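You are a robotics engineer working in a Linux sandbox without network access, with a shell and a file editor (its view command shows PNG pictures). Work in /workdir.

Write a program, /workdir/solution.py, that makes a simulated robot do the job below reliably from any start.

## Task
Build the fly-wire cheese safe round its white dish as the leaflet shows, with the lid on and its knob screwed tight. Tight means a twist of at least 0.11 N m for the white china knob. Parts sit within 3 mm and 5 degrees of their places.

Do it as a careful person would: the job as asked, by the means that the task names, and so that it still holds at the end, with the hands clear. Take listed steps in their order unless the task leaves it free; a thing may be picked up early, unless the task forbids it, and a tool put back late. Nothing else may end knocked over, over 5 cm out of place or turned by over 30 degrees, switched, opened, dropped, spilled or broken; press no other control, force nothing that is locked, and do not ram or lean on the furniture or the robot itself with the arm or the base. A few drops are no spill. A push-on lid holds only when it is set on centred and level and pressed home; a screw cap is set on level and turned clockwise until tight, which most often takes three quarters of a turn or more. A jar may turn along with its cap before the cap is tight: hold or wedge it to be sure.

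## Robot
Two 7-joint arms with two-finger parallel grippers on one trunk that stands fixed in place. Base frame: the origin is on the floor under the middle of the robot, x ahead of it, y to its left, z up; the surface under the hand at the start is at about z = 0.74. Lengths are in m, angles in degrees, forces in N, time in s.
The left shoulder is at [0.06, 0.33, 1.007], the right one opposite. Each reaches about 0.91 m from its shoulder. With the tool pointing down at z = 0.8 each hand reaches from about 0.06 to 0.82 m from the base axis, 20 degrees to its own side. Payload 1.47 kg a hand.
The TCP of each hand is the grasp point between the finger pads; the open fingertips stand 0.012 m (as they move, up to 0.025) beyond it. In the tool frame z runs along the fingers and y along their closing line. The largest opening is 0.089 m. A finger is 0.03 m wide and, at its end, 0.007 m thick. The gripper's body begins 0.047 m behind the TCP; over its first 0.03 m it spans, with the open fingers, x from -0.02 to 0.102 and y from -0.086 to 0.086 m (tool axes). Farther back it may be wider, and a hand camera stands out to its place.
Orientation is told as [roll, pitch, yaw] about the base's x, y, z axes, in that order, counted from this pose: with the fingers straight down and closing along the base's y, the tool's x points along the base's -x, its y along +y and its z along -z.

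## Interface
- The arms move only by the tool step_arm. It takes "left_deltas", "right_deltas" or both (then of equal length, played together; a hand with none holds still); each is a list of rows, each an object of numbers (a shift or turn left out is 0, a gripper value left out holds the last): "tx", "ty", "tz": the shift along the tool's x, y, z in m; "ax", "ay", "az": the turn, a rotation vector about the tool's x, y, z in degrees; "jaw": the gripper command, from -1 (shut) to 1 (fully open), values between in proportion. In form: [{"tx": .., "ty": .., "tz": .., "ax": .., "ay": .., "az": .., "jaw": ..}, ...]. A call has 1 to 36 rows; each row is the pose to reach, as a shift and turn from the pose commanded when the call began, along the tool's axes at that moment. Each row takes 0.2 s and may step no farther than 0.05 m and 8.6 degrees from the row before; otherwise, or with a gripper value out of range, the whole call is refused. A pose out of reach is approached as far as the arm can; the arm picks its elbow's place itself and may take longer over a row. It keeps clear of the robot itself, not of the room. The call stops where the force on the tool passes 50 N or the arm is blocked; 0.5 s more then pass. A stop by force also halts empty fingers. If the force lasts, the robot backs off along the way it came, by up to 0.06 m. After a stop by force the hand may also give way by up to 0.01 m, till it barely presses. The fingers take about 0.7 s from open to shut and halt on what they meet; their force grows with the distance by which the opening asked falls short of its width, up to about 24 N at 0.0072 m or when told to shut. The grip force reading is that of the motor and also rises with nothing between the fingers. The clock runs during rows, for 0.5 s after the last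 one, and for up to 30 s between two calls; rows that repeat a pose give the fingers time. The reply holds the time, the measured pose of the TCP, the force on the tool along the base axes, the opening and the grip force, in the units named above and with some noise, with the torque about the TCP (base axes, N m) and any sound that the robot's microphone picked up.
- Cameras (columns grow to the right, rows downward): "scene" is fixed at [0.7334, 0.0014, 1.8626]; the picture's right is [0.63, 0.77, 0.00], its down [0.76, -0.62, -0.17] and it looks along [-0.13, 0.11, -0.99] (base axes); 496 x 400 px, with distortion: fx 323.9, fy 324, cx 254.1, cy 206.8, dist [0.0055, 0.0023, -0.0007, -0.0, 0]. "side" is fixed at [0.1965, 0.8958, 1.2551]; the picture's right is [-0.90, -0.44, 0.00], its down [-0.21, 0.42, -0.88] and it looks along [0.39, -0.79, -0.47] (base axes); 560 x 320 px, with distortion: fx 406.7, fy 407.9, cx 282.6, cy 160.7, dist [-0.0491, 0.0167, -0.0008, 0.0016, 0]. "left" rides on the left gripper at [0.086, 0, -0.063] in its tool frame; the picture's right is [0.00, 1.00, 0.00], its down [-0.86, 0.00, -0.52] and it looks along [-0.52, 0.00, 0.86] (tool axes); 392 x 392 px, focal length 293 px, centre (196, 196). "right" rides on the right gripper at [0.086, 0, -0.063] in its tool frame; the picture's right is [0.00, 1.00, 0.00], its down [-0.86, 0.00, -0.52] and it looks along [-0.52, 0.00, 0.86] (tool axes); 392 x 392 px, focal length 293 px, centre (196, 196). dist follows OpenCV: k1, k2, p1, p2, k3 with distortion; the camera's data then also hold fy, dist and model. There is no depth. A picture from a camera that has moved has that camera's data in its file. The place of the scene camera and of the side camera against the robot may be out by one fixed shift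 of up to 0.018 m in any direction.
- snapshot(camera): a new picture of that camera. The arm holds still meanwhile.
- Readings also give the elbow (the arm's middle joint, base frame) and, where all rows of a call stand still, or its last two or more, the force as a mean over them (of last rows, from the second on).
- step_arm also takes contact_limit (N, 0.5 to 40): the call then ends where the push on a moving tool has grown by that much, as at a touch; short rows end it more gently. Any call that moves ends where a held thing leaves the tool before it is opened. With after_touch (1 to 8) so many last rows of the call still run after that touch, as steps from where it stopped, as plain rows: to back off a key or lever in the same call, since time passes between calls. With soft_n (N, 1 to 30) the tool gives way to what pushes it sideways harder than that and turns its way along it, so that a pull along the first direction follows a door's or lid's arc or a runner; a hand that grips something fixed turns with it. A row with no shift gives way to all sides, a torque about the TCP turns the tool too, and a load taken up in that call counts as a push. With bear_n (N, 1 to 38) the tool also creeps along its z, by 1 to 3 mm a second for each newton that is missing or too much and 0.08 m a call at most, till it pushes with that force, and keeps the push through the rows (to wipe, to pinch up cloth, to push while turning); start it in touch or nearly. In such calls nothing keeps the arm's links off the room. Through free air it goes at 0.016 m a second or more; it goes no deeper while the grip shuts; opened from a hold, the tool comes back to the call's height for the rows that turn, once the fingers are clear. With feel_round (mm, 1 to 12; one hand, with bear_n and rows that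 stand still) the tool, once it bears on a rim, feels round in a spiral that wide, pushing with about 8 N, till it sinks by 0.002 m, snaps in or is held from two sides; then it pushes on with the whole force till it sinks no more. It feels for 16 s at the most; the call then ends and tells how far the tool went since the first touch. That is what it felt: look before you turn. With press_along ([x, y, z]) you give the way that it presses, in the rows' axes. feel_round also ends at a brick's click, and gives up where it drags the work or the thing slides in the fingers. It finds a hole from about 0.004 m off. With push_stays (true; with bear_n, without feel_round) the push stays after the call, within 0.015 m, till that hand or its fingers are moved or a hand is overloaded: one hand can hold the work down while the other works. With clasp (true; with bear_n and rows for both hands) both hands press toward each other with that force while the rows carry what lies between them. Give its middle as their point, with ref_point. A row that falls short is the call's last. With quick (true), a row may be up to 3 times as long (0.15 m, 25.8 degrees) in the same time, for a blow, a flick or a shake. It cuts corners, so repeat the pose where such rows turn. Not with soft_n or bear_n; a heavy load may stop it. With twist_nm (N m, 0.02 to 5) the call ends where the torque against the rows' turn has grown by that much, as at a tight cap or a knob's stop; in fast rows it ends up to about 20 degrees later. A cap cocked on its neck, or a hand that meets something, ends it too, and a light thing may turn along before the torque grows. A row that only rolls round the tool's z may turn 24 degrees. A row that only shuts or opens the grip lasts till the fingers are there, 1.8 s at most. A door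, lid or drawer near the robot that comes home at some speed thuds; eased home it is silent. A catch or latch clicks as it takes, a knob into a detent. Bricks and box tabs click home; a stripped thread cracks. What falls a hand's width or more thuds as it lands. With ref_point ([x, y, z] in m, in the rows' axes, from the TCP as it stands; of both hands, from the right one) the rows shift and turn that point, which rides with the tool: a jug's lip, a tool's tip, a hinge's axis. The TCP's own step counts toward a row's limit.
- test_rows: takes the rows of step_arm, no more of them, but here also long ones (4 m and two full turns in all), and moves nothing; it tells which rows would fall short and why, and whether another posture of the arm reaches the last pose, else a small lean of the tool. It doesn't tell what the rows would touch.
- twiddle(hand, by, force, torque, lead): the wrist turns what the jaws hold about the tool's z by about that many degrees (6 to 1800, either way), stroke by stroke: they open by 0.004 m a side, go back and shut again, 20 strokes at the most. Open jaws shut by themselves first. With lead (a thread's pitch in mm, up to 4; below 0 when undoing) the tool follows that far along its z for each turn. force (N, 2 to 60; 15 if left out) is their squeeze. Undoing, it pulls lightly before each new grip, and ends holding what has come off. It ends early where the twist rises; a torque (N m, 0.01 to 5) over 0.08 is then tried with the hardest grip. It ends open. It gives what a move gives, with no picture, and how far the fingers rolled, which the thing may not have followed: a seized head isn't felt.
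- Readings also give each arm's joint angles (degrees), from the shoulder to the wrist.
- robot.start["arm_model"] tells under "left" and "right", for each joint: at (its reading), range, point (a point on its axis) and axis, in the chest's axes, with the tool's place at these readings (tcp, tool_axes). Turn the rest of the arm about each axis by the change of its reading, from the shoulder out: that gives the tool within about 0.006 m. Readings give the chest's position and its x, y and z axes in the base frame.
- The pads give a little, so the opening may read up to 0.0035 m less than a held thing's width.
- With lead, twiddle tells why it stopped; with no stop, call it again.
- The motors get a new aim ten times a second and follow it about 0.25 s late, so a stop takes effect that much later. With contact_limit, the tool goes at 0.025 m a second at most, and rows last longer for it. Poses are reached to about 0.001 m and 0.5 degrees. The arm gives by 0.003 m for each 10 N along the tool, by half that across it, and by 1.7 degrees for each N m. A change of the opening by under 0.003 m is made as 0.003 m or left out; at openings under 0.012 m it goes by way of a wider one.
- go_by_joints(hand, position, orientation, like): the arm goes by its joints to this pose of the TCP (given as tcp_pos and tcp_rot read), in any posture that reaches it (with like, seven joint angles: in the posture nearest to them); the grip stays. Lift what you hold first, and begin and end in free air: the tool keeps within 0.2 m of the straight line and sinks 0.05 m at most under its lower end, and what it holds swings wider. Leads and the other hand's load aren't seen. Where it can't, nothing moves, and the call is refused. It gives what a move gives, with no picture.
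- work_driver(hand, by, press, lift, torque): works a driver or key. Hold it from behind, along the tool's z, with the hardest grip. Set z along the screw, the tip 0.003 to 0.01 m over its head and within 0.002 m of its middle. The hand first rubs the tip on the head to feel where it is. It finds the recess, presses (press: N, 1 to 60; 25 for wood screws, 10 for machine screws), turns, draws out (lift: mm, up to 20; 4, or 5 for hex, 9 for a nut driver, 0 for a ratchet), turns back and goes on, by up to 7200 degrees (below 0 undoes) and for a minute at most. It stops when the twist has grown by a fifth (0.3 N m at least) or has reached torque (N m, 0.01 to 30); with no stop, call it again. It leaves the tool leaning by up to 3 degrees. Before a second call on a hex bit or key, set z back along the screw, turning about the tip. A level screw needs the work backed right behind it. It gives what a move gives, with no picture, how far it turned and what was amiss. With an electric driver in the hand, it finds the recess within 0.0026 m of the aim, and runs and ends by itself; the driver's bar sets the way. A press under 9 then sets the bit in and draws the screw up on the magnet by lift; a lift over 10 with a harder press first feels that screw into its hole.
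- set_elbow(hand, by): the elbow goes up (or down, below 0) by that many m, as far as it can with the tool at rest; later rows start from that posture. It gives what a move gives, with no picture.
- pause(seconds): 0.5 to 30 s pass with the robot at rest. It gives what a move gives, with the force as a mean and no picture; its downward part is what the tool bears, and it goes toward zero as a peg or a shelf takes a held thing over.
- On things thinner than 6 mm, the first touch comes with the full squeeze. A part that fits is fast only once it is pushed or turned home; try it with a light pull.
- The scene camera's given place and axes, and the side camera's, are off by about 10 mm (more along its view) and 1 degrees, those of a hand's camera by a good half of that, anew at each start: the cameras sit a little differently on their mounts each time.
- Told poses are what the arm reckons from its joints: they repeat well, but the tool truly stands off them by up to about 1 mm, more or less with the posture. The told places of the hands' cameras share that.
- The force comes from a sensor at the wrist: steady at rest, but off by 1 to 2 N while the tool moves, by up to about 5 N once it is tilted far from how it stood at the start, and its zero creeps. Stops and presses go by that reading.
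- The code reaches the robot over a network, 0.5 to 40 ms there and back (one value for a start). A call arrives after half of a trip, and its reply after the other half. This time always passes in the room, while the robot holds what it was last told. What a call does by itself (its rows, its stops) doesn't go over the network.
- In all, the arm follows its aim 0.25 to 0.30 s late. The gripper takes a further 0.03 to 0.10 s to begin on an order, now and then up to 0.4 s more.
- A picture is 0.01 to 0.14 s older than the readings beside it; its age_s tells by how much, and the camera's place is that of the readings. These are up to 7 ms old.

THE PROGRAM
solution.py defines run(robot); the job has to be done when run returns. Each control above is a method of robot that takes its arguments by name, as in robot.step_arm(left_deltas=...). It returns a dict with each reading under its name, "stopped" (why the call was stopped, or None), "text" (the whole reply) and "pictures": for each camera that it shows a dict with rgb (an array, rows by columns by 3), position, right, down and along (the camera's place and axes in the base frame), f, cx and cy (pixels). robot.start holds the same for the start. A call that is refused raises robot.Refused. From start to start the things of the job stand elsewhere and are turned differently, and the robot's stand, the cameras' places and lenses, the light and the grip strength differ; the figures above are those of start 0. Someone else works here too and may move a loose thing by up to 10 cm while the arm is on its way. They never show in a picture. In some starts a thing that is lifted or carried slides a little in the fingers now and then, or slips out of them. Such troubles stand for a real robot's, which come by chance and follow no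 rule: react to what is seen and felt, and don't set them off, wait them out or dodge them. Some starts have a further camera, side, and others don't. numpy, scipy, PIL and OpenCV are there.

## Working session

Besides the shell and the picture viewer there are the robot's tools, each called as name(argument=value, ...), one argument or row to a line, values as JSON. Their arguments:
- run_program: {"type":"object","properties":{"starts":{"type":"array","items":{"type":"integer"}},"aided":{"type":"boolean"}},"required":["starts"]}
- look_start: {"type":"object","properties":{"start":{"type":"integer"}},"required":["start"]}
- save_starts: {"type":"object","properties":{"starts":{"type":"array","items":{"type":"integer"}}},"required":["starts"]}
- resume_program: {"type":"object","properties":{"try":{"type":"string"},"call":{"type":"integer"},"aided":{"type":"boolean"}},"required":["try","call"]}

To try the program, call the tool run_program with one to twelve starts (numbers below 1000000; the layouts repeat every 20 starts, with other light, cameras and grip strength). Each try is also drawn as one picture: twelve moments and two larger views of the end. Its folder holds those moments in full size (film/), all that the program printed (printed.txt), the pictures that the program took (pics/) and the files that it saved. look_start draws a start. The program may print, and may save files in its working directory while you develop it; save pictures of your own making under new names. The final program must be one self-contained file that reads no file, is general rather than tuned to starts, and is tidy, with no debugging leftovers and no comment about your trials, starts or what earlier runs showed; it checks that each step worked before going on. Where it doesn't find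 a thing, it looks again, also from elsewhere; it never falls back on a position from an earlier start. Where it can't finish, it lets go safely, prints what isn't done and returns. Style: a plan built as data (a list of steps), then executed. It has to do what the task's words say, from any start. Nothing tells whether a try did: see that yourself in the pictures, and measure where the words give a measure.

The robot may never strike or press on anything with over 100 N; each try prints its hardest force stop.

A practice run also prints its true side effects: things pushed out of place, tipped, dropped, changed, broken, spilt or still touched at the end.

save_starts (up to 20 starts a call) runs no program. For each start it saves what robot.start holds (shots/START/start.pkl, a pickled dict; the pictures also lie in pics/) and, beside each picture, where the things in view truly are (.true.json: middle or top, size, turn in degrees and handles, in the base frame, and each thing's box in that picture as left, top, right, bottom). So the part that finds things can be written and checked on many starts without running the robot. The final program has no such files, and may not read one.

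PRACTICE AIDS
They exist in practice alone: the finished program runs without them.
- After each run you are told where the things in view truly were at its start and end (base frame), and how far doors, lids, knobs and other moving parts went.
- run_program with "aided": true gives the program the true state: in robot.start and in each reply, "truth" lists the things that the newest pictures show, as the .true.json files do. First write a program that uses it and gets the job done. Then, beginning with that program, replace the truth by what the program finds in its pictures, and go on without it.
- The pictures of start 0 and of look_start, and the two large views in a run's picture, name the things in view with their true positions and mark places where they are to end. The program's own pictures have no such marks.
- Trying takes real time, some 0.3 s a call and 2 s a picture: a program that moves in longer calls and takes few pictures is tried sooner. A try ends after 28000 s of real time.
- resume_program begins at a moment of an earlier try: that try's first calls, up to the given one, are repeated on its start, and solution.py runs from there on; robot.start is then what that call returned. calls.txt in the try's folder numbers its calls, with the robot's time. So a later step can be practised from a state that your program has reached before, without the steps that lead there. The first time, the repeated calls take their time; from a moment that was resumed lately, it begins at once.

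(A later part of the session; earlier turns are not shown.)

run_program(
  starts=[198,199,200,201,202,203,204,205,206,207,208,209],
)

```text
start 198: the program ran to its end; ended at 732 s after 478 calls; force stops 0; side effects: none; picture: runs/082_start198/film.png
truly, at the start (base frame, m): oak safe base middle [0.656, -0.011, 0.751], turned -89.0 degrees; grooved corner post middle [0.501, 0.281, 0.811], turned -80.0 degrees; fly-wire panel middle [0.639, 0.226, 0.798], turned -86.0 degrees; grooved corner post middle [0.511, 0.227, 0.811], turned 10.0 degrees; fly-wire panel middle [0.685, 0.23, 0.798], turned -86.0 degrees; grooved corner post middle [0.52, 0.174, 0.811], turned -80.0 degrees; fly-wire panel middle [0.731, 0.233, 0.798], turned -86.0 degrees; grooved corner post middle [0.53, 0.121, 0.811], turned -170.0 degrees; fly-wire panel middle [0.777, 0.237, 0.798], turned -86.0 degrees; white cheese dish middle [0.698, 0.41, 0.754], turned 134.0 degrees; square top frame middle [0.589, -0.268, 0.747], turned -101.0 degrees; green safe lid middle [0.786, -0.197, 0.759], turned -90.0 degrees; white china knob middle [0.569, -0.471, 0.754], turned -28.0 degrees; living room light switch middle [0.6, -0.537, 1.15], slid to -0.0 (shut 0.0, open 0.003)
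truly, at the end (base frame, m): oak safe base middle [0.599, -0.011, 0.751], turned -75.0 degrees; grooved corner post middle [0.687, -0.062, 0.811], turned 105.0 degrees; fly-wire panel middle [0.617, -0.081, 0.814], turned 15.0 degrees; grooved corner post middle [0.548, -0.099, 0.811], turned 15.0 degrees; fly-wire panel middle [0.668, 0.007, 0.814], turned 105.0 degrees; grooved corner post middle [0.65, 0.077, 0.811], turned -165.0 degrees; fly-wire panel middle [0.529, -0.029, 0.814], turned 105.0 degrees; grooved corner post middle [0.511, 0.04, 0.811], turned -75.0 degrees; fly-wire panel middle [0.58, 0.059, 0.814], turned -165.0 degrees; white cheese dish middle [0.599, -0.011, 0.77], turned 91.0 degrees; square top frame middle [0.599, -0.011, 0.874], turned 104.0 degrees; green safe lid middle [0.599, -0.011, 0.892], turned -166.0 degrees; white china knob middle [0.599, -0.011, 0.916], turned -104.0 degrees; living room light switch middle [0.6, -0.537, 1.15], slid to -0.0 (shut 0.0, open 0.003)
truly, parts that move: living room light switch slides from 0 (shut) to 3 (open) mm: -0 at the start, -0 to -0 on the way, -0 at the end
The cheese safe is built and its knob is tight.

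start 199: the program ran to its end; ended at 671 s after 424 calls; force stops 0; side effects: none; picture: runs/082_start199/film.png
truly, at the start (base frame, m): oak safe base middle [0.471, 0.056, 0.751], turned 89.0 degrees; grooved corner post middle [0.398, 0.363, 0.811], turned -78.0 degrees; fly-wire panel middle [0.621, 0.284, 0.798], turned -99.0 degrees; grooved corner post middle [0.409, 0.31, 0.811], turned 12.0 degrees; fly-wire panel middle [0.666, 0.277, 0.798], turned -99.0 degrees; grooved corner post middle [0.421, 0.257, 0.811], turned -78.0 degrees; fly-wire panel middle [0.712, 0.269, 0.798], turned -99.0 degrees; grooved corner post middle [0.432, 0.204, 0.811], turned -168.0 degrees; fly-wire panel middle [0.757, 0.262, 0.798], turned -99.0 degrees; white cheese dish middle [0.706, 0.475, 0.754], turned 20.0 degrees; square top frame middle [0.567, -0.198, 0.747], turned 89.0 degrees; green safe lid middle [0.686, 0.061, 0.759], turned 155.0 degrees; white china knob middle [0.748, -0.102, 0.754], turned -155.0 degrees; post rack middle [0.415, 0.283, 0.751], turned -78.0 degrees; panel rack middle [0.689, 0.273, 0.75], turned -99.0 degrees
truly, at the end (base frame, m): oak safe base middle [0.471, 0.056, 0.751], turned 89.0 degrees; grooved corner post middle [0.541, -0.018, 0.811], turned 89.0 degrees; fly-wire panel middle [0.543, 0.054, 0.814], turned -92.0 degrees; grooved corner post middle [0.544, 0.126, 0.811], turned 179.0 degrees; fly-wire panel middle [0.469, -0.016, 0.814], turned -2.0 degrees; grooved corner post middle [0.397, -0.014, 0.811], turned -1.0 degrees; fly-wire panel middle [0.473, 0.128, 0.814], turned -2.0 degrees; grooved corner post middle [0.401, 0.13, 0.811], turned -91.0 degrees; fly-wire panel middle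 [0.399, 0.058, 0.814], turned 88.0 degrees; white cheese dish middle [0.471, 0.055, 0.77], turned -161.0 degrees; square top frame middle [0.471, 0.056, 0.874], turned 88.0 degrees; green safe lid middle [0.471, 0.056, 0.892], turned 177.0 degrees; white china knob middle [0.471, 0.056, 0.916], turned -153.0 degrees; living room light switch middle [0.5, -0.487, 1.15], slid to -0.0 (shut 0.0, open 0.003)
truly, parts that move: living room light switch slides from 0 (shut) to 3 (open) mm: -0 at the start, -0 to -0 on the way, -0 at the end
The cheese safe is built and its knob is tight.

start 200: the program ran to its end; ended at 690 s after 445 calls; force stops 0; side effects: none; picture: runs/082_start200/film.png
truly, at the start (base frame, m): oak safe base middle [0.566, 0.012, 0.751], turned 146.0 degrees; grooved corner post middle [0.468, 0.385, 0.811], turned -73.0 degrees; fly-wire panel middle [0.651, 0.235, 0.798], turned -68.0 degrees; grooved corner post middle [0.483, 0.333, 0.811], turned 17.0 degrees; fly-wire panel middle [0.694, 0.252, 0.798], turned -68.0 degrees; grooved corner post middle [0.499, 0.281, 0.811], turned -73.0 degrees; fly-wire panel middle [0.736, 0.269, 0.798], turned -68.0 degrees; grooved corner post middle [0.515, 0.23, 0.811], turned -163.0 degrees; fly-wire panel middle [0.779, 0.286, 0.798], turned -68.0 degrees; white cheese dish middle [0.663, 0.478, 0.754], turned 108.0 degrees; square top frame middle [0.519, -0.289, 0.747], turned -92.0 degrees; green safe lid middle [0.82, -0.231, 0.759], turned -172.0 degrees; white china knob middle [0.724, -0.352, 0.754], turned -78.0 degrees; post rack middle [0.491, 0.307, 0.751], turned -73.0 degrees; panel rack middle [0.715, 0.261, 0.75], turned -68.0 degrees; living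 room light switch middle [0.55, -0.487, 1.15], slid to -0.0 (shut 0.0, open 0.003)
truly, at the end (base frame, m): oak safe base middle [0.566, 0.012, 0.751], turned 146.0 degrees; grooved corner post middle [0.666, 0.03, 0.811], turned 146.0 degrees; fly-wire panel middle [0.625, -0.03, 0.814], turned 55.0 degrees; grooved corner post middle [0.585, -0.089, 0.811], turned 56.0 degrees; fly-wire panel middle [0.607, 0.071, 0.814], turned 145.0 degrees; grooved corner post middle [0.547, 0.112, 0.811], turned -124.0 degrees; fly-wire panel middle [0.525, -0.048, 0.814], turned 145.0 degrees; grooved corner post middle [0.466, -0.007, 0.811], turned -34.0 degrees; fly-wire panel middle [0.507, 0.052, 0.814], turned -125.0 degrees; white cheese dish middle [0.566, 0.011, 0.77], turned 76.0 degrees; square top frame middle [0.566, 0.011, 0.874], turned 145.0 degrees; green safe lid middle [0.566, 0.011, 0.892], turned 144.0 degrees; white china knob middle [0.566, 0.011, 0.916], turned -114.0 degrees; living room light switch middle [0.55, -0.487, 1.15], slid to -0.0 (shut 0.0, open 0.003)
truly, parts that move: living room light switch slides from 0 (shut) to 3 (open) mm: -0 at the start, -0 to -0 on the way, -0 at the end
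put the dish into the recess: the dish was not gripped
The cheese safe is built and its knob is tight.

start 201: the program ran to its end; ended at 690 s after 425 calls; force stops 0; side effects: none; picture: runs/082_start201/film.png
truly, at the start (base frame, m): oak safe base middle [0.662, -0.022, 0.751], turned -89.0 degrees; grooved corner post middle [0.463, 0.309, 0.811], turned -77.0 degrees; fly-wire panel middle [0.592, 0.176, 0.798], turned -83.0 degrees; grooved corner post middle [0.476, 0.256, 0.811], turned 13.0 degrees; fly-wire panel middle [0.638, 0.182, 0.798], turned -83.0 degrees; grooved corner post middle [0.488, 0.203, 0.811], turned -77.0 degrees; fly-wire panel middle [0.683, 0.187, 0.798], turned -83.0 degrees; grooved corner post middle [0.5, 0.151, 0.811], turned -167.0 degrees; fly-wire panel middle [0.729, 0.193, 0.798], turned -83.0 degrees; white cheese dish middle [0.66, 0.388, 0.754], turned 171.0 degrees; square top frame middle [0.502, -0.28, 0.747], turned -5.0 degrees; green safe lid middle [0.762, -0.354, 0.759], turned 156.0 degrees; white china knob middle [0.726, -0.194, 0.754], turned 59.0 degrees; post rack middle [0.482, 0.23, 0.751], turned -77.0 degrees; panel rack middle [0.661, 0.184, 0.75], turned -83.0 degrees
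truly, at the end (base frame, m): oak safe base middle [0.585, -0.042, 0.751], turned -90.0 degrees; grooved corner post middle [0.657, -0.114, 0.811], turned 90.0 degrees; fly-wire panel middle [0.657, -0.042, 0.814], turned -90.0 degrees; grooved corner post middle [0.656, 0.03, 0.811], turned -180.0 degrees; fly-wire panel middle [0.585, -0.114, 0.814], turned 0.0 degrees; grooved corner post middle [0.513, -0.115, 0.811], turned 1.0 degrees; fly-wire panel middle [0.585, 0.03, 0.814], turned -180.0 degrees; grooved corner post middle [0.512, 0.029, 0.811], turned -89.0 degrees; fly-wire panel middle [0.513, -0.042, 0.814], turned -90.0 degrees; white cheese dish middle [0.585, -0.042, 0.77], turned 173.0 degrees; square top frame middle [0.585, -0.042, 0.874], turned 180.0 degrees; green safe lid middle [0.585, -0.042, 0.892], turned 179.0 degrees; white china knob middle [0.585, -0.042, 0.916], turned 58.0 degrees; living room light switch middle [0.55, -0.537, 1.15], slid to -0.0 (shut 0.0, open 0.003)
truly, parts that move: living room light switch slides from 0 (shut) to 3 (open) mm: -0 at the start, -0 to -0 on the way, -0 at the end
The cheese safe is built and its knob is tight.

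start 202: the program ran to its end; ended at 681 s after 445 calls; force stops 0; side effects: none; picture: runs/082_start202/film.png
truly, at the start (base frame, m): oak safe base middle [0.533, -0.03, 0.751], turned -89.0 degrees; grooved corner post middle [0.392, 0.151, 0.811], turned -103.0 degrees; fly-wire panel middle [0.523, 0.198, 0.798], turned -83.0 degrees; grooved corner post middle [0.38, 0.099, 0.811], turned -13.0 degrees; fly-wire panel middle [0.568, 0.204, 0.798], turned -83.0 degrees; grooved corner post middle [0.367, 0.046, 0.811], turned -103.0 degrees; fly-wire panel middle [0.614, 0.209, 0.798], turned -83.0 degrees; grooved corner post middle [0.355, -0.006, 0.811], turned 167.0 degrees; fly-wire panel middle [0.66, 0.214, 0.798], turned -83.0 degrees; white cheese dish middle [0.46, 0.401, 0.754], turned 97.0 degrees; square top frame middle [0.467, -0.23, 0.747], turned -88.0 degrees; green safe lid middle [0.672, -0.344, 0.759], turned 173.0 degrees; white china knob middle [0.426, -0.435, 0.754], turned -61.0 degrees; post rack middle [0.374, 0.073, 0.751], turned -103.0 degrees; panel rack middle [0.591, 0.206, 0.75], turned -83.0 degrees; living room light switch middle [0.45, -0.587, 1.15], slid to -0.0 (shut 0.0, open 0.003)
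truly, at the end (base frame, m): oak safe base middle [0.533, -0.03, 0.751], turned -89.0 degrees; grooved corner post middle [0.606, -0.101, 0.811], turned 91.0 degrees; fly-wire panel middle [0.605, -0.029, 0.814], turned -90.0 degrees; grooved corner post middle [0.605, 0.043, 0.811], turned -179.0 degrees; fly-wire panel middle [0.534, -0.102, 0.814], turned -180.0 degrees; grooved corner post middle [0.462, -0.102, 0.811], turned 1.0 degrees; fly-wire panel middle [0.533, 0.042, 0.814], turned -180.0 degrees; grooved corner post middle [0.461, 0.042, 0.811], turned -90.0 degrees; fly-wire panel middle [0.461, -0.03, 0.814], turned 90.0 degrees; white cheese dish middle [0.534, -0.029, 0.77], turned 159.0 degrees; square top frame middle [0.533, -0.03, 0.874], turned 0.0 degrees; green safe lid middle [0.533, -0.03, 0.892], turned -91.0 degrees; white china knob middle [0.533, -0.03, 0.916], turned 32.0 degrees; living room light switch middle [0.45, -0.587, 1.15], slid to -0.0 (shut 0.0, open 0.003)
truly, parts that move: living room light switch slides from 0 (shut) to 3 (open) mm: -0 at the start, -0 to -0 on the way, -0 at the end
set the top frame on the pegs: the frame was not gripped
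The cheese safe is built and its knob is tight.

start 203: the program ran to its end; ended at 703 s after 450 calls; force stops 0; side effects: none; picture: runs/082_start203/film.png
truly, at the start (base frame, m): oak safe base middle [0.499, -0.056, 0.751], turned -102.0 degrees; grooved corner post middle [0.448, 0.254, 0.811], turned -87.0 degrees; fly-wire panel middle [0.649, 0.222, 0.798], turned -114.0 degrees; grooved corner post middle [0.451, 0.2, 0.811], turned 3.0 degrees; fly-wire panel middle [0.691, 0.204, 0.798], turned -114.0 degrees; grooved corner post middle [0.454, 0.146, 0.811], turned -87.0 degrees; fly-wire panel middle [0.733, 0.185, 0.798], turned -114.0 degrees; grooved corner post middle [0.457, 0.092, 0.811], turned -177.0 degrees; fly-wire panel middle [0.775, 0.166, 0.798], turned -114.0 degrees; white cheese dish middle [0.502, 0.393, 0.754], turned -31.0 degrees; square top frame middle [0.52, -0.262, 0.747], turned -90.0 degrees; green safe lid middle [0.723, -0.242, 0.759], turned 163.0 degrees; white china knob middle [0.553, -0.441, 0.754], turned -10.0 degrees; post rack middle [0.452, 0.173, 0.751], turned -87.0 degrees; panel rack middle [0.712, 0.194, 0.75], turned -114.0 degrees
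truly, at the end (base frame, m): oak safe base middle [0.519, -0.055, 0.751], turned -87.0 degrees; grooved corner post middle [0.594, -0.123, 0.811], turned 93.0 degrees; fly-wire panel middle [0.591, -0.051, 0.814], turned -87.0 degrees; grooved corner post middle [0.587, 0.021, 0.811], turned -177.0 degrees; fly-wire panel middle [0.522, -0.127, 0.814], turned -177.0 degrees; grooved corner post middle [0.451, -0.13, 0.811], turned 3.0 degrees; fly-wire panel middle [0.516, 0.017, 0.814], turned 3.0 degrees; grooved corner post middle [0.443, 0.014, 0.811], turned -87.0 degrees; fly-wire panel middle [0.447, -0.058, 0.814], turned -87.0 degrees; white cheese dish middle [0.519, -0.055, 0.77], turned -118.0 degrees; square top frame middle [0.519, -0.055, 0.874], turned -88.0 degrees; green safe lid middle [0.519, -0.055, 0.892], turned -178.0 degrees; white china knob middle [0.519, -0.055, 0.916], turned -4.0 degrees; living room light switch middle [0.55, -0.587, 1.15], slid to -0.0 (shut 0.0, open 0.003)
truly, parts that move: living room light switch slides from 0 (shut) to 3 (open) mm: -0 at the start, -0 to -0 on the way, -0 at the end
The cheese safe is built and its knob is tight.

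start 204: the program ran to its end; ended at 655 s after 416 calls; force stops 0; side effects: none; picture: runs/082_start204/film.png
truly, at the start (base frame, m): oak safe base middle [0.402, -0.175, 0.751], turned -123.0 degrees; grooved corner post middle [0.355, 0.19, 0.811], turned -123.0 degrees; fly-wire panel middle [0.436, 0.045, 0.798], turned -88.0 degrees; grooved corner post middle [0.326, 0.144, 0.811], turned -33.0 degrees; fly-wire panel middle [0.482, 0.046, 0.798], turned -88.0 degrees; grooved corner post middle [0.297, 0.099, 0.811], turned -123.0 degrees; fly-wire panel middle [0.528, 0.048, 0.798], turned -88.0 degrees; grooved corner post middle [0.268, 0.053, 0.811], turned 147.0 degrees; fly-wire panel middle [0.574, 0.049, 0.798], turned -88.0 degrees; white cheese dish middle [0.61, 0.248, 0.754], turned -180.0 degrees; square top frame middle [0.343, -0.432, 0.747], turned -120.0 degrees; green safe lid middle [0.625, -0.457, 0.759], turned -91.0 degrees; white china knob middle [0.568, -0.229, 0.754], turned 96.0 degrees; panel rack middle [0.505, 0.047, 0.75], turned -88.0 degrees; post rack middle [0.312, 0.122, 0.751], turned -123.0 degrees; cheese safe leaflet middle [0.736, -0.122, 0.873], turned -96.0 degrees
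truly, at the end (base frame, m): oak safe base middle [0.402, -0.175, 0.751], turned -123.0 degrees; grooved corner post middle [0.502, -0.154, 0.811], turned 147.0 degrees; fly-wire panel middle [0.463, -0.215, 0.814], turned -123.0 degrees; grooved corner post middle [0.423, -0.275, 0.811], turned 57.0 degrees; fly-wire panel middle [0.363, -0.236, 0.814], turned 147.0 degrees; grooved corner post middle [0.303, -0.196, 0.811], turned -33.0 degrees; fly-wire panel middle [0.442, -0.115, 0.814], turned 147.0 degrees; grooved corner post middle [0.381, -0.076, 0.811], turned -123.0 degrees; fly-wire panel middle [0.342, -0.136, 0.814], turned -123.0 degrees; white cheese dish middle [0.402, -0.176, 0.77], turned 88.0 degrees; square top frame middle [0.402, -0.175, 0.874], turned -33.0 degrees; green safe lid middle [0.402, -0.175, 0.892], turned 56.0 degrees; white china knob middle [0.402, -0.175, 0.916], turned -23.0 degrees
The cheese safe is built and its knob is tight.

start 205: the program ran to its end; ended at 754 s after 486 calls; force stops 0; side effects: none; picture: runs/082_start205/film.png
truly, at the start (base frame, m): oak safe base middle [0.509, -0.039, 0.751], turned 85.0 degrees; grooved corner post middle [0.487, 0.285, 0.811], turned -69.0 degrees; fly-wire panel middle [0.661, 0.208, 0.798], turned -102.0 degrees; grooved corner post middle [0.506, 0.235, 0.811], turned 21.0 degrees; fly-wire panel middle [0.706, 0.198, 0.798], turned -102.0 degrees; grooved corner post middle [0.526, 0.184, 0.811], turned -69.0 degrees; fly-wire panel middle [0.751, 0.189, 0.798], turned -102.0 degrees; grooved corner post middle [0.545, 0.134, 0.811], turned -159.0 degrees; fly-wire panel middle [0.796, 0.179, 0.798], turned -102.0 degrees; white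 cheese dish middle [0.725, 0.373, 0.754], turned -88.0 degrees; square top frame middle [0.58, -0.345, 0.747], turned -108.0 degrees; green safe lid middle [0.727, -0.103, 0.759], turned 4.0 degrees; white china knob middle [0.778, -0.313, 0.754], turned -104.0 degrees; post rack middle [0.516, 0.21, 0.751], turned -69.0 degrees; panel rack middle [0.729, 0.193, 0.75], turned -102.0 degrees
truly, at the end (base frame, m): oak safe base middle [0.509, -0.038, 0.751], turned 85.0 degrees; grooved corner post middle [0.575, -0.116, 0.811], turned 85.0 degrees; fly-wire panel middle [0.581, -0.044, 0.814], turned -95.0 degrees; grooved corner post middle [0.587, 0.027, 0.811], turned 175.0 degrees; fly-wire panel middle [0.503, -0.11, 0.814], turned -5.0 degrees; grooved corner post middle [0.431, -0.104, 0.812], turned -5.0 degrees; fly-wire panel middle [0.515, 0.033, 0.814], turned -5.0 degrees; grooved corner post middle [0.444, 0.04, 0.812], turned -95.0 degrees; fly-wire panel middle [0.438, -0.032, 0.814], turned 85.0 degrees; white cheese dish middle [0.51, -0.039, 0.77], turned -179.0 degrees; square top frame middle [0.509, -0.039, 0.874], turned -95.0 degrees; green safe lid middle [0.509, -0.039, 0.892], turned 84.0 degrees; white china knob middle [0.509, -0.039, 0.916], turned -19.0 degrees; living room light switch middle [0.55, -0.587, 1.15], slid to -0.0 (shut 0.0, open 0.003)
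truly, parts that move: living room light switch slides from 0 (shut) to 3 (open) mm: -0 at the start, -0 to -0 on the way, -0 at the end
put the lid on: the lid has slipped out of the fingers
The cheese safe is built and its knob is tight.

start 206: the program ran to its end; ended at 625 s after 406 calls; force stops 0; side effects: none; picture: runs/082_start206/film.png
truly, at the start (base frame, m): oak safe base middle [0.572, -0.037, 0.751], turned -89.0 degrees; grooved corner post middle [0.46, 0.259, 0.811], turned -90.0 degrees; fly-wire panel middle [0.592, 0.153, 0.798], turned -58.0 degrees; grooved corner post middle [0.46, 0.205, 0.811], turned 0.0 degrees; fly-wire panel middle [0.632, 0.177, 0.798], turned -58.0 degrees; grooved corner post middle [0.46, 0.151, 0.811], turned -90.0 degrees; fly-wire panel middle [0.671, 0.201, 0.798], turned -58.0 degrees; grooved corner post middle [0.46, 0.097, 0.811], turned -180.0 degrees; fly-wire panel middle [0.71, 0.225, 0.798], turned -58.0 degrees; white cheese dish middle [0.478, 0.383, 0.754], turned -115.0 degrees; square top frame middle [0.503, -0.477, 0.747], turned -174.0 degrees; green safe lid middle [0.487, -0.268, 0.759], turned -62.0 degrees; white china knob middle [0.694, -0.433, 0.754], turned 119.0 degrees; panel rack middle [0.651, 0.189, 0.75], turned -58.0 degrees; post rack middle [0.46, 0.178, 0.751], turned -90.0 degrees
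truly, at the end (base frame, m): oak safe base middle [0.572, -0.037, 0.751], turned -89.0 degrees; grooved corner post middle [0.645, -0.108, 0.811], turned 91.0 degrees; fly-wire panel middle [0.644, -0.037, 0.814], turned -89.0 degrees; grooved corner post middle [0.643, 0.036, 0.811], turned -179.0 degrees; fly-wire panel middle [0.572, -0.109, 0.814], turned 0.0 degrees; grooved corner post middle [0.501, -0.11, 0.811], turned 1.0 degrees; fly-wire panel middle [0.571, 0.035, 0.814], turned 0.0 degrees; grooved corner post middle [0.499, 0.034, 0.811], turned -89.0 degrees; fly-wire panel middle [0.5, -0.038, 0.814], turned -89.0 degrees; white cheese dish middle [0.572, -0.039, 0.77], turned 126.0 degrees; square top frame middle [0.572, -0.037, 0.874], turned -180.0 degrees; green safe lid middle [0.572, -0.037, 0.892], turned -90.0 degrees; white china knob middle [0.572, -0.037, 0.916], turned 121.0 degrees; living room light switch middle [0.5, -0.587, 1.15], slid to -0.0 (shut 0.0, open 0.003)
truly, parts that move: living room light switch slides from 0 (shut) to 3 (open) mm: -0 at the start, -0 to -0 on the way, -0 at the end
The cheese safe is built and its knob is tight.

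start 207: the program ran to its end; ended at 687 s after 443 calls; force stops 0; side effects: none; picture: runs/082_start207/film.png
truly, at the start (base frame, m): oak safe base middle [0.682, -0.052, 0.751], turned -92.0 degrees; grooved corner post middle [0.503, 0.18, 0.811], turned -96.0 degrees; fly-wire panel middle [0.583, 0.174, 0.798], turned -96.0 degrees; grooved corner post middle [0.497, 0.126, 0.811], turned -6.0 degrees; fly-wire panel middle [0.629, 0.169, 0.798], turned -96.0 degrees; grooved corner post middle [0.492, 0.072, 0.811], turned -96.0 degrees; fly-wire panel middle [0.675, 0.164, 0.798], turned -96.0 degrees; grooved corner post middle [0.486, 0.019, 0.811], turned 174.0 degrees; fly-wire panel middle [0.721, 0.159, 0.798], turned -96.0 degrees; white cheese dish middle [0.768, 0.368, 0.754], turned -4.0 degrees; square top frame middle [0.533, -0.421, 0.747], turned 72.0 degrees; green safe lid middle [0.778, -0.285, 0.759], turned -115.0 degrees; white china knob middle [0.693, -0.466, 0.754], turned -178.0 degrees; post rack middle [0.494, 0.099, 0.751], turned -96.0 degrees; panel rack middle [0.652, 0.167, 0.75], turned -96.0 degrees
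truly, at the end (base frame, m): oak safe base middle [0.624, -0.053, 0.751], turned -92.0 degrees; grooved corner post middle [0.693, -0.127, 0.811], turned 88.0 degrees; fly-wire panel middle [0.696, -0.055, 0.814], turned -93.0 degrees; grooved corner post middle [0.699, 0.017, 0.811], turned 178.0 degrees; fly-wire panel middle [0.621, -0.125, 0.814], turned -3.0 degrees; grooved corner post middle [0.549, -0.122, 0.811], turned -2.0 degrees; fly-wire panel middle [0.627, 0.02, 0.814], turned -3.0 degrees; grooved corner post middle [0.555, 0.022, 0.811], turned -92.0 degrees; fly-wire panel middle [0.552, -0.049, 0.814], turned -93.0 degrees; white cheese dish middle [0.625, -0.052, 0.77], turned -37.0 degrees; square top frame middle [0.624, -0.053, 0.874], turned -93.0 degrees; green safe lid middle [0.624, -0.053, 0.892], turned -93.0 degrees; white china knob middle [0.624, -0.053, 0.916], turned 180.0 degrees; living room light switch middle [0.55, -0.587, 1.15], slid to -0.0 (shut 0.0, open 0.003)
truly, parts that move: living room light switch slides from 0 (shut) to 3 (open) mm: -0 at the start, -0 to -0 on the way, -0 at the end
The cheese safe is built and its knob is tight.

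start 208: the program ran to its end; ended at 709 s after 461 calls; force stops 0; side effects: none; picture: runs/082_start208/film.png
truly, at the start (base frame, m): oak safe base middle [0.496, -0.124, 0.751], turned 12.0 degrees; grooved corner post middle [0.517, 0.172, 0.811], turned -118.0 degrees; fly-wire panel middle [0.644, 0.097, 0.798], turned -57.0 degrees; grooved corner post middle [0.491, 0.125, 0.811], turned -28.0 degrees; fly-wire panel middle [0.683, 0.122, 0.798], turned -57.0 degrees; grooved corner post middle [0.466, 0.077, 0.811], turned -118.0 degrees; fly-wire panel middle [0.722, 0.147, 0.798], turned -57.0 degrees; grooved corner post middle [0.441, 0.029, 0.811], turned 152.0 degrees; fly-wire panel middle [0.76, 0.171, 0.798], turned -57.0 degrees; white cheese dish middle [0.595, 0.329, 0.754], turned 173.0 degrees; square top frame middle [0.568, -0.421, 0.747], turned -95.0 degrees; green safe lid middle [0.712, -0.222, 0.759], turned -14.0 degrees; white china knob middle [0.851, -0.31, 0.754], turned -85.0 degrees; post rack middle [0.479, 0.101, 0.751], turned -118.0 degrees; panel rack middle [0.702, 0.134, 0.75], turned -57.0 degrees
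truly, at the end (base frame, m): oak safe base middle [0.518, -0.122, 0.751], turned -3.0 degrees; grooved corner post middle [0.442, -0.19, 0.811], turned -3.0 degrees; fly-wire panel middle [0.59, -0.126, 0.814], turned -93.0 degrees; grooved corner post middle [0.586, -0.198, 0.811], turned 87.0 degrees; fly-wire panel middle [0.514, -0.194, 0.814], turned -3.0 degrees; grooved corner post middle [0.594, -0.054, 0.811], turned 177.0 degrees; fly-wire panel middle [0.523, -0.05, 0.814], turned 177.0 degrees; grooved corner post middle [0.45, -0.046, 0.811], turned -93.0 degrees; fly-wire panel middle [0.446, -0.118, 0.814], turned 87.0 degrees; white cheese dish middle [0.517, -0.123, 0.77], turned 109.0 degrees; square top frame middle [0.518, -0.122, 0.874], turned -94.0 degrees; green safe lid middle [0.518, -0.122, 0.892], turned -4.0 degrees; white china knob middle [0.518, -0.122, 0.916], turned 5.0 degrees
The cheese safe is built and its knob is tight.

start 209: the program ran to its end; ended at 658 s after 428 calls; force stops 0; side effects: none; picture: runs/082_start209/film.png
truly, at the start (base frame, m): oak safe base middle [0.673, -0.086, 0.751], turned -84.0 degrees; grooved corner post middle [0.472, 0.229, 0.811], turned -89.0 degrees; fly-wire panel middle [0.61, 0.147, 0.798], turned -96.0 degrees; grooved corner post middle [0.473, 0.175, 0.811], turned 1.0 degrees; fly-wire panel middle [0.655, 0.142, 0.798], turned -96.0 degrees; grooved corner post middle [0.474, 0.121, 0.811], turned -89.0 degrees; fly-wire panel middle [0.701, 0.137, 0.798], turned -96.0 degrees; grooved corner post middle [0.474, 0.067, 0.811], turned -179.0 degrees; fly-wire panel middle [0.747, 0.132, 0.798], turned -96.0 degrees; white cheese dish middle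 [0.73, 0.331, 0.754], turned -12.0 degrees; square top frame middle [0.54, -0.296, 0.747], turned -94.0 degrees; green safe lid middle [0.737, -0.313, 0.759], turned -95.0 degrees; white china knob middle [0.712, -0.44, 0.754], turned 32.0 degrees; post rack middle [0.473, 0.148, 0.751], turned -89.0 degrees; panel rack middle [0.678, 0.139, 0.75], turned -96.0 degrees
truly, at the end (base frame, m): oak safe base middle [0.552, -0.064, 0.751], turned -84.0 degrees; grooved corner post middle [0.632, -0.128, 0.811], turned 96.0 degrees; fly-wire panel middle [0.56, -0.136, 0.814], turned -174.0 degrees; grooved corner post middle [0.488, -0.144, 0.811], turned 6.0 degrees; fly-wire panel middle [0.624, -0.057, 0.814], turned 96.0 degrees; grooved corner post middle [0.616, 0.015, 0.811], turned -174.0 degrees; fly-wire panel middle [0.545, 0.007, 0.814], turned 6.0 degrees; grooved corner post middle [0.473, 0.0, 0.811], turned -84.0 degrees; fly-wire panel middle [0.481, -0.072, 0.814], turned -84.0 degrees; white cheese dish middle [0.552, -0.064, 0.77], turned -66.0 degrees; square top frame middle [0.552, -0.064, 0.874], turned -84.0 degrees; green safe lid middle [0.552, -0.064, 0.892], turned -85.0 degrees; white china knob middle [0.552, -0.064, 0.916], turned 42.0 degrees; living room light switch middle [0.55, -0.637, 1.15], slid to -0.0 (shut 0.0, open 0.003)
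truly, parts that move: living room light switch slides from 0 (shut) to 3 (open) mm: -0 at the start, -0 to -0 on the way, -0 at the end
The cheese safe is built and its knob is tight.
```

View /workdir/runs/082_start205/film.png

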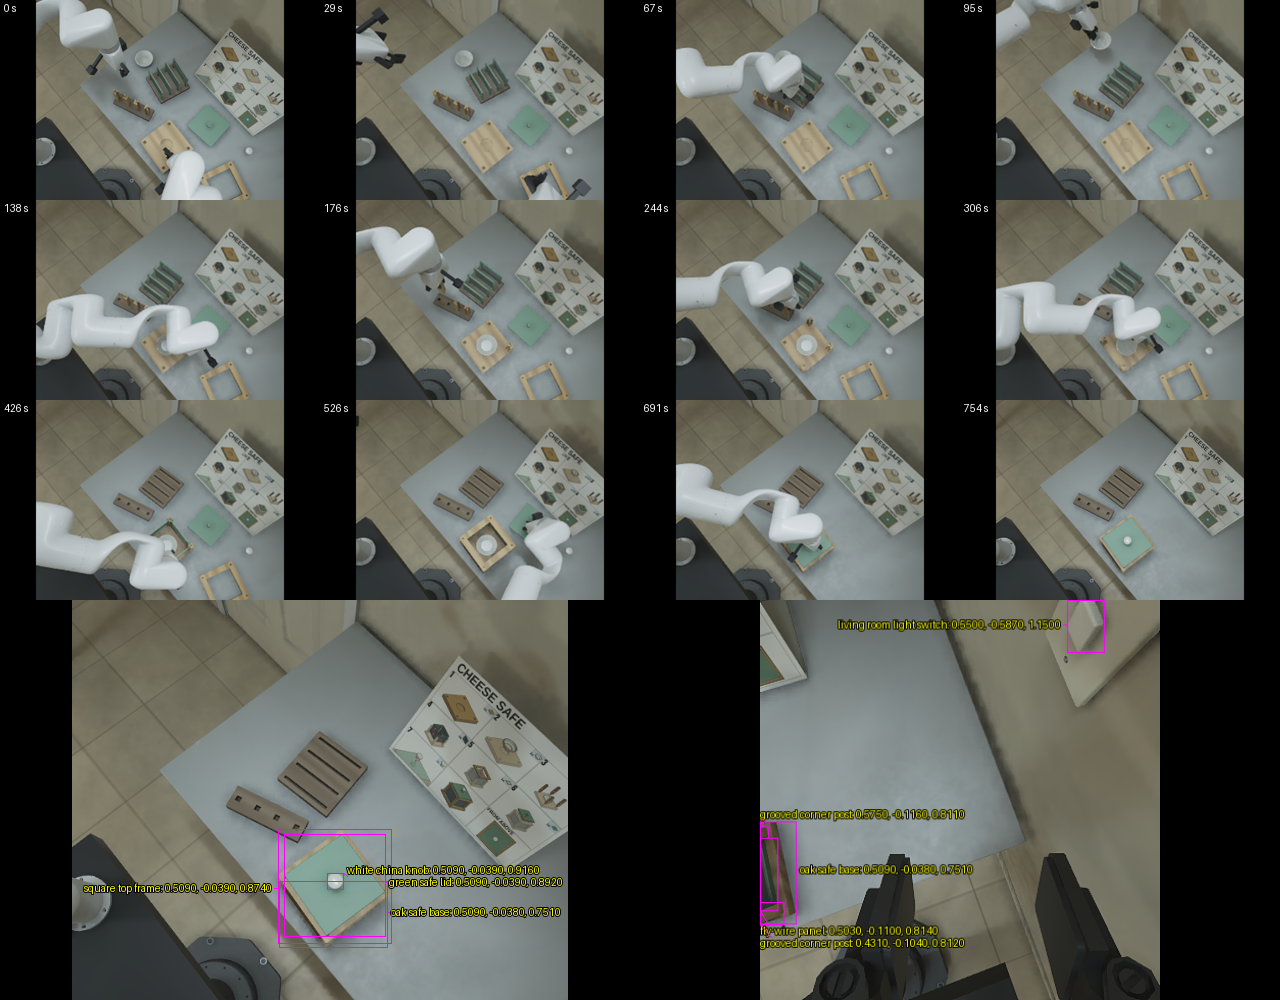

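View /workdir/runs/081_start191/film.png

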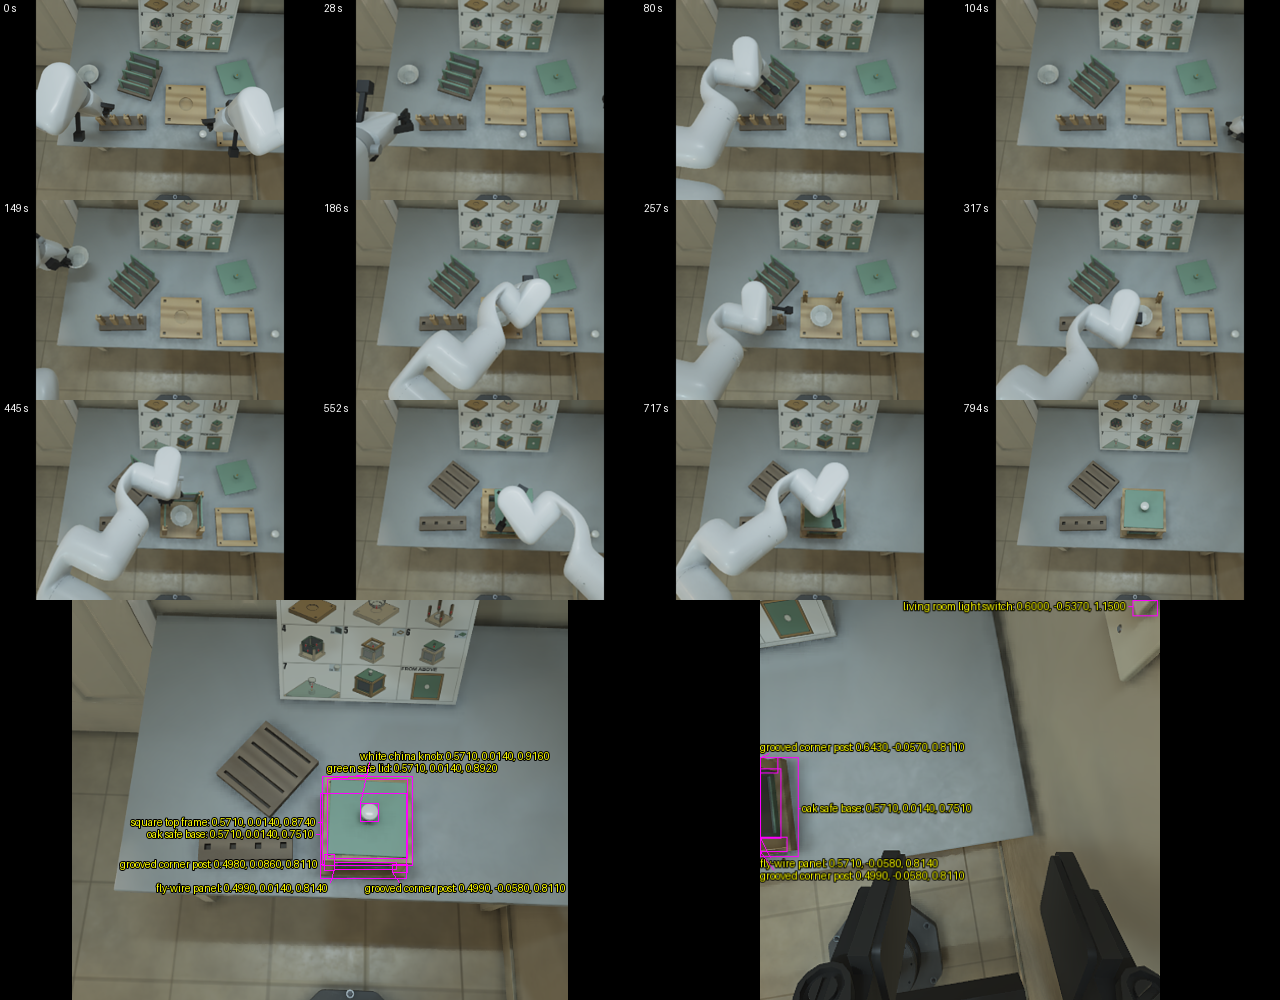

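```bash
cd /workdir && for d in runs/081_* runs/082_*; do echo "$d: $(tr '\n' '|' < $d/printed.txt)"; done; ls runs/082_start205; head -c 1500 runs/082_start205/calls.txt; echo; grep -n -iE "thud|sound|left the tool|leaves" runs/08[12]_*/calls.txt | head -20; grep -n -iE "0\.18|TIGHT" solution.py | head -20
```

```text
runs/081_start186: The cheese safe is built and its knob is tight.|
runs/081_start187: set the base within reach: the base was not gripped|The cheese safe is built and its knob is tight.|
runs/081_start188: The cheese safe is built and its knob is tight.|
runs/081_start189: The cheese safe is built and its knob is tight.|
runs/081_start190: The cheese safe is built and its knob is tight.|
runs/081_start191: put the lid on: the lid has slipped out of the fingers|The cheese safe is built and its knob is tight.|
runs/081_start192: The cheese safe is built and its knob is tight.|
runs/081_start193: The cheese safe is built and its knob is tight.|
runs/081_start194: The cheese safe is built and its knob is tight.|
runs/081_start195: The cheese safe is built and its knob is tight.|
runs/081_start196: The cheese safe is built and its knob is tight.|
runs/081_start197: The cheese safe is built and its knob is tight.|
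runs/082_start198: The cheese safe is built and its knob is tight.|
runs/082_start199: The cheese safe is built and its knob is tight.|
runs/082_start200: put the dish into the recess: the dish was not gripped|The cheese safe is built and its knob is tight.|
runs/082_start201: The cheese safe is built and its knob is tight.|
runs/082_start202: set the top frame on the pegs: the frame was not gripped|The cheese safe is built and its knob is tight.|
runs/082_start203: The cheese safe is built and its knob is tight.|
runs/082_start204: The cheese safe is built and its knob is tight.|
runs/082_start205: put the lid on: the lid has slipped out of the fingers|The cheese safe is built and its knob is tight.|
runs/082_start206: The cheese safe is built and its knob is tight.|
runs/082_start207: The cheese safe is built and its knob is tight.|
runs/082_start208: The cheese safe is built and its knob is tight.|
runs/082_start209: The cheese safe is built and its knob is tight.|
calls.txt
film
film.png
pics
printed.txt
solution.py
1 2.8 s go_by_joints
2 5.1 s go_by_joints
3 6.1 s step_arm
4 9.5 s go_by_joints
5 13.3 s go_by_joints
6 14.3 s pause
7 14.3 s snapshot
8 16.8 s go_by_joints
9 17.8 s pause
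10 17.8 s snapshot
11 22.2 s go_by_joints
12 23.2 s pause
13 23.2 s snapshot
14 24.2 s step_arm
15 27.0 s go_by_joints
16 28.8 s go_by_joints
17 29.8 s pause
18 29.8 s snapshot
19 33.0 s go_by_joints
20 34.1 s pause
21 34.1 s snapshot
22 38.4 s go_by_joints
23 39.4 s pause
24 39.5 s snapshot
25 51.3 s step_arm
26 54.1 s go_by_joints
27 56.6 s go_by_joints
28 57.6 s pause
29 57.7 s snapshot
30 59.0 s step_arm
31 61.7 s step_arm
32 63.0 s step_arm
33 66.0 s step_arm
34 67.1 s step_arm
35 68.8 s step_arm
36 69.9 s pause
37 69.9 s snapshot
38 78.2 s step_arm
39 80.4 s go_by_joints
40 81.8 s go_by_joints
41 82.8 s pause
42 82.8 s snapshot
43 83.7 s step_arm
44 86.4 s step_arm
45 87.7 s step_arm
46 89.5 s step_arm
47 90.5 s pause
48 90.5 s snapshot
49 94.6 s go_by_joints
50 97.0 s go_by_joints
51 98.0 s go_by_joints
52 99.1 s pause
53 99.1 s snapshot
54 100.9 s step_arm
55 102.3 s step_arm
56 103.3 s pause
57 103.3 s snapshot
58 104.3 s step_arm
59 106.5 s step_arm
60 107.6 s step_arm
61 109.4 s step_arm
62 110.4 s pause
63 110.4 s snapshot
64 111.9 s step_arm
65 116.0 s go_by_joints
66 117.2 s go_by_joints
67 118.2 s pause
68 118.2 s snapshot
69 119.3 s step_arm
70 122.1 s step_arm
71 123.4 s step_arm
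72 125.2 s step_arm
73 126.2 s pause
74 126.2 s snapshot
75 127.5 s step_arm
76 130.5 s go_by_joints
77 134.6 s 
459:           "brown": ((0.23, 0.0, -0.4), (0.11, 0.05, 0.18)), "white": ((0.05, 0.0, 0.25), (0.06, 0.04, 0.12)),
629:    balls = [(0, 0, -0.18, 0.05), (0, 0, -0.235, 0.055),
923:        room.block(1.5, 0.2, 0, 2, y=self.wall - 0.2).block(1.5, 0.2, 1.08, 1.22, y=self.wall - 0.185)
1709:STROKE, THREAD, TIGHT = 260, 0.001, 0.18
1801:    """Turns the knob down its stud, stroke by stroke, and then tight."""
1812:    tight = False
1817:        tight = not free and tighten(arm)
1818:        if tight:
1825:    if not tight:
1826:        raise Trouble("the knob has not come tight")
1830:def tighten(arm):
1831:    """Turns on in small steps; tells whether the twist has come to that of a tight knob."""
1833:    while arm.wrist < 160 and len(twists) < 25 and min(twists[-2:]) < TIGHT:
1836:    return min(twists[-2:]) >= TIGHT
1877:    ("screw the knob tight", screw_knob),
1905:    print("The cheese safe is built and its knob is tight.")
```

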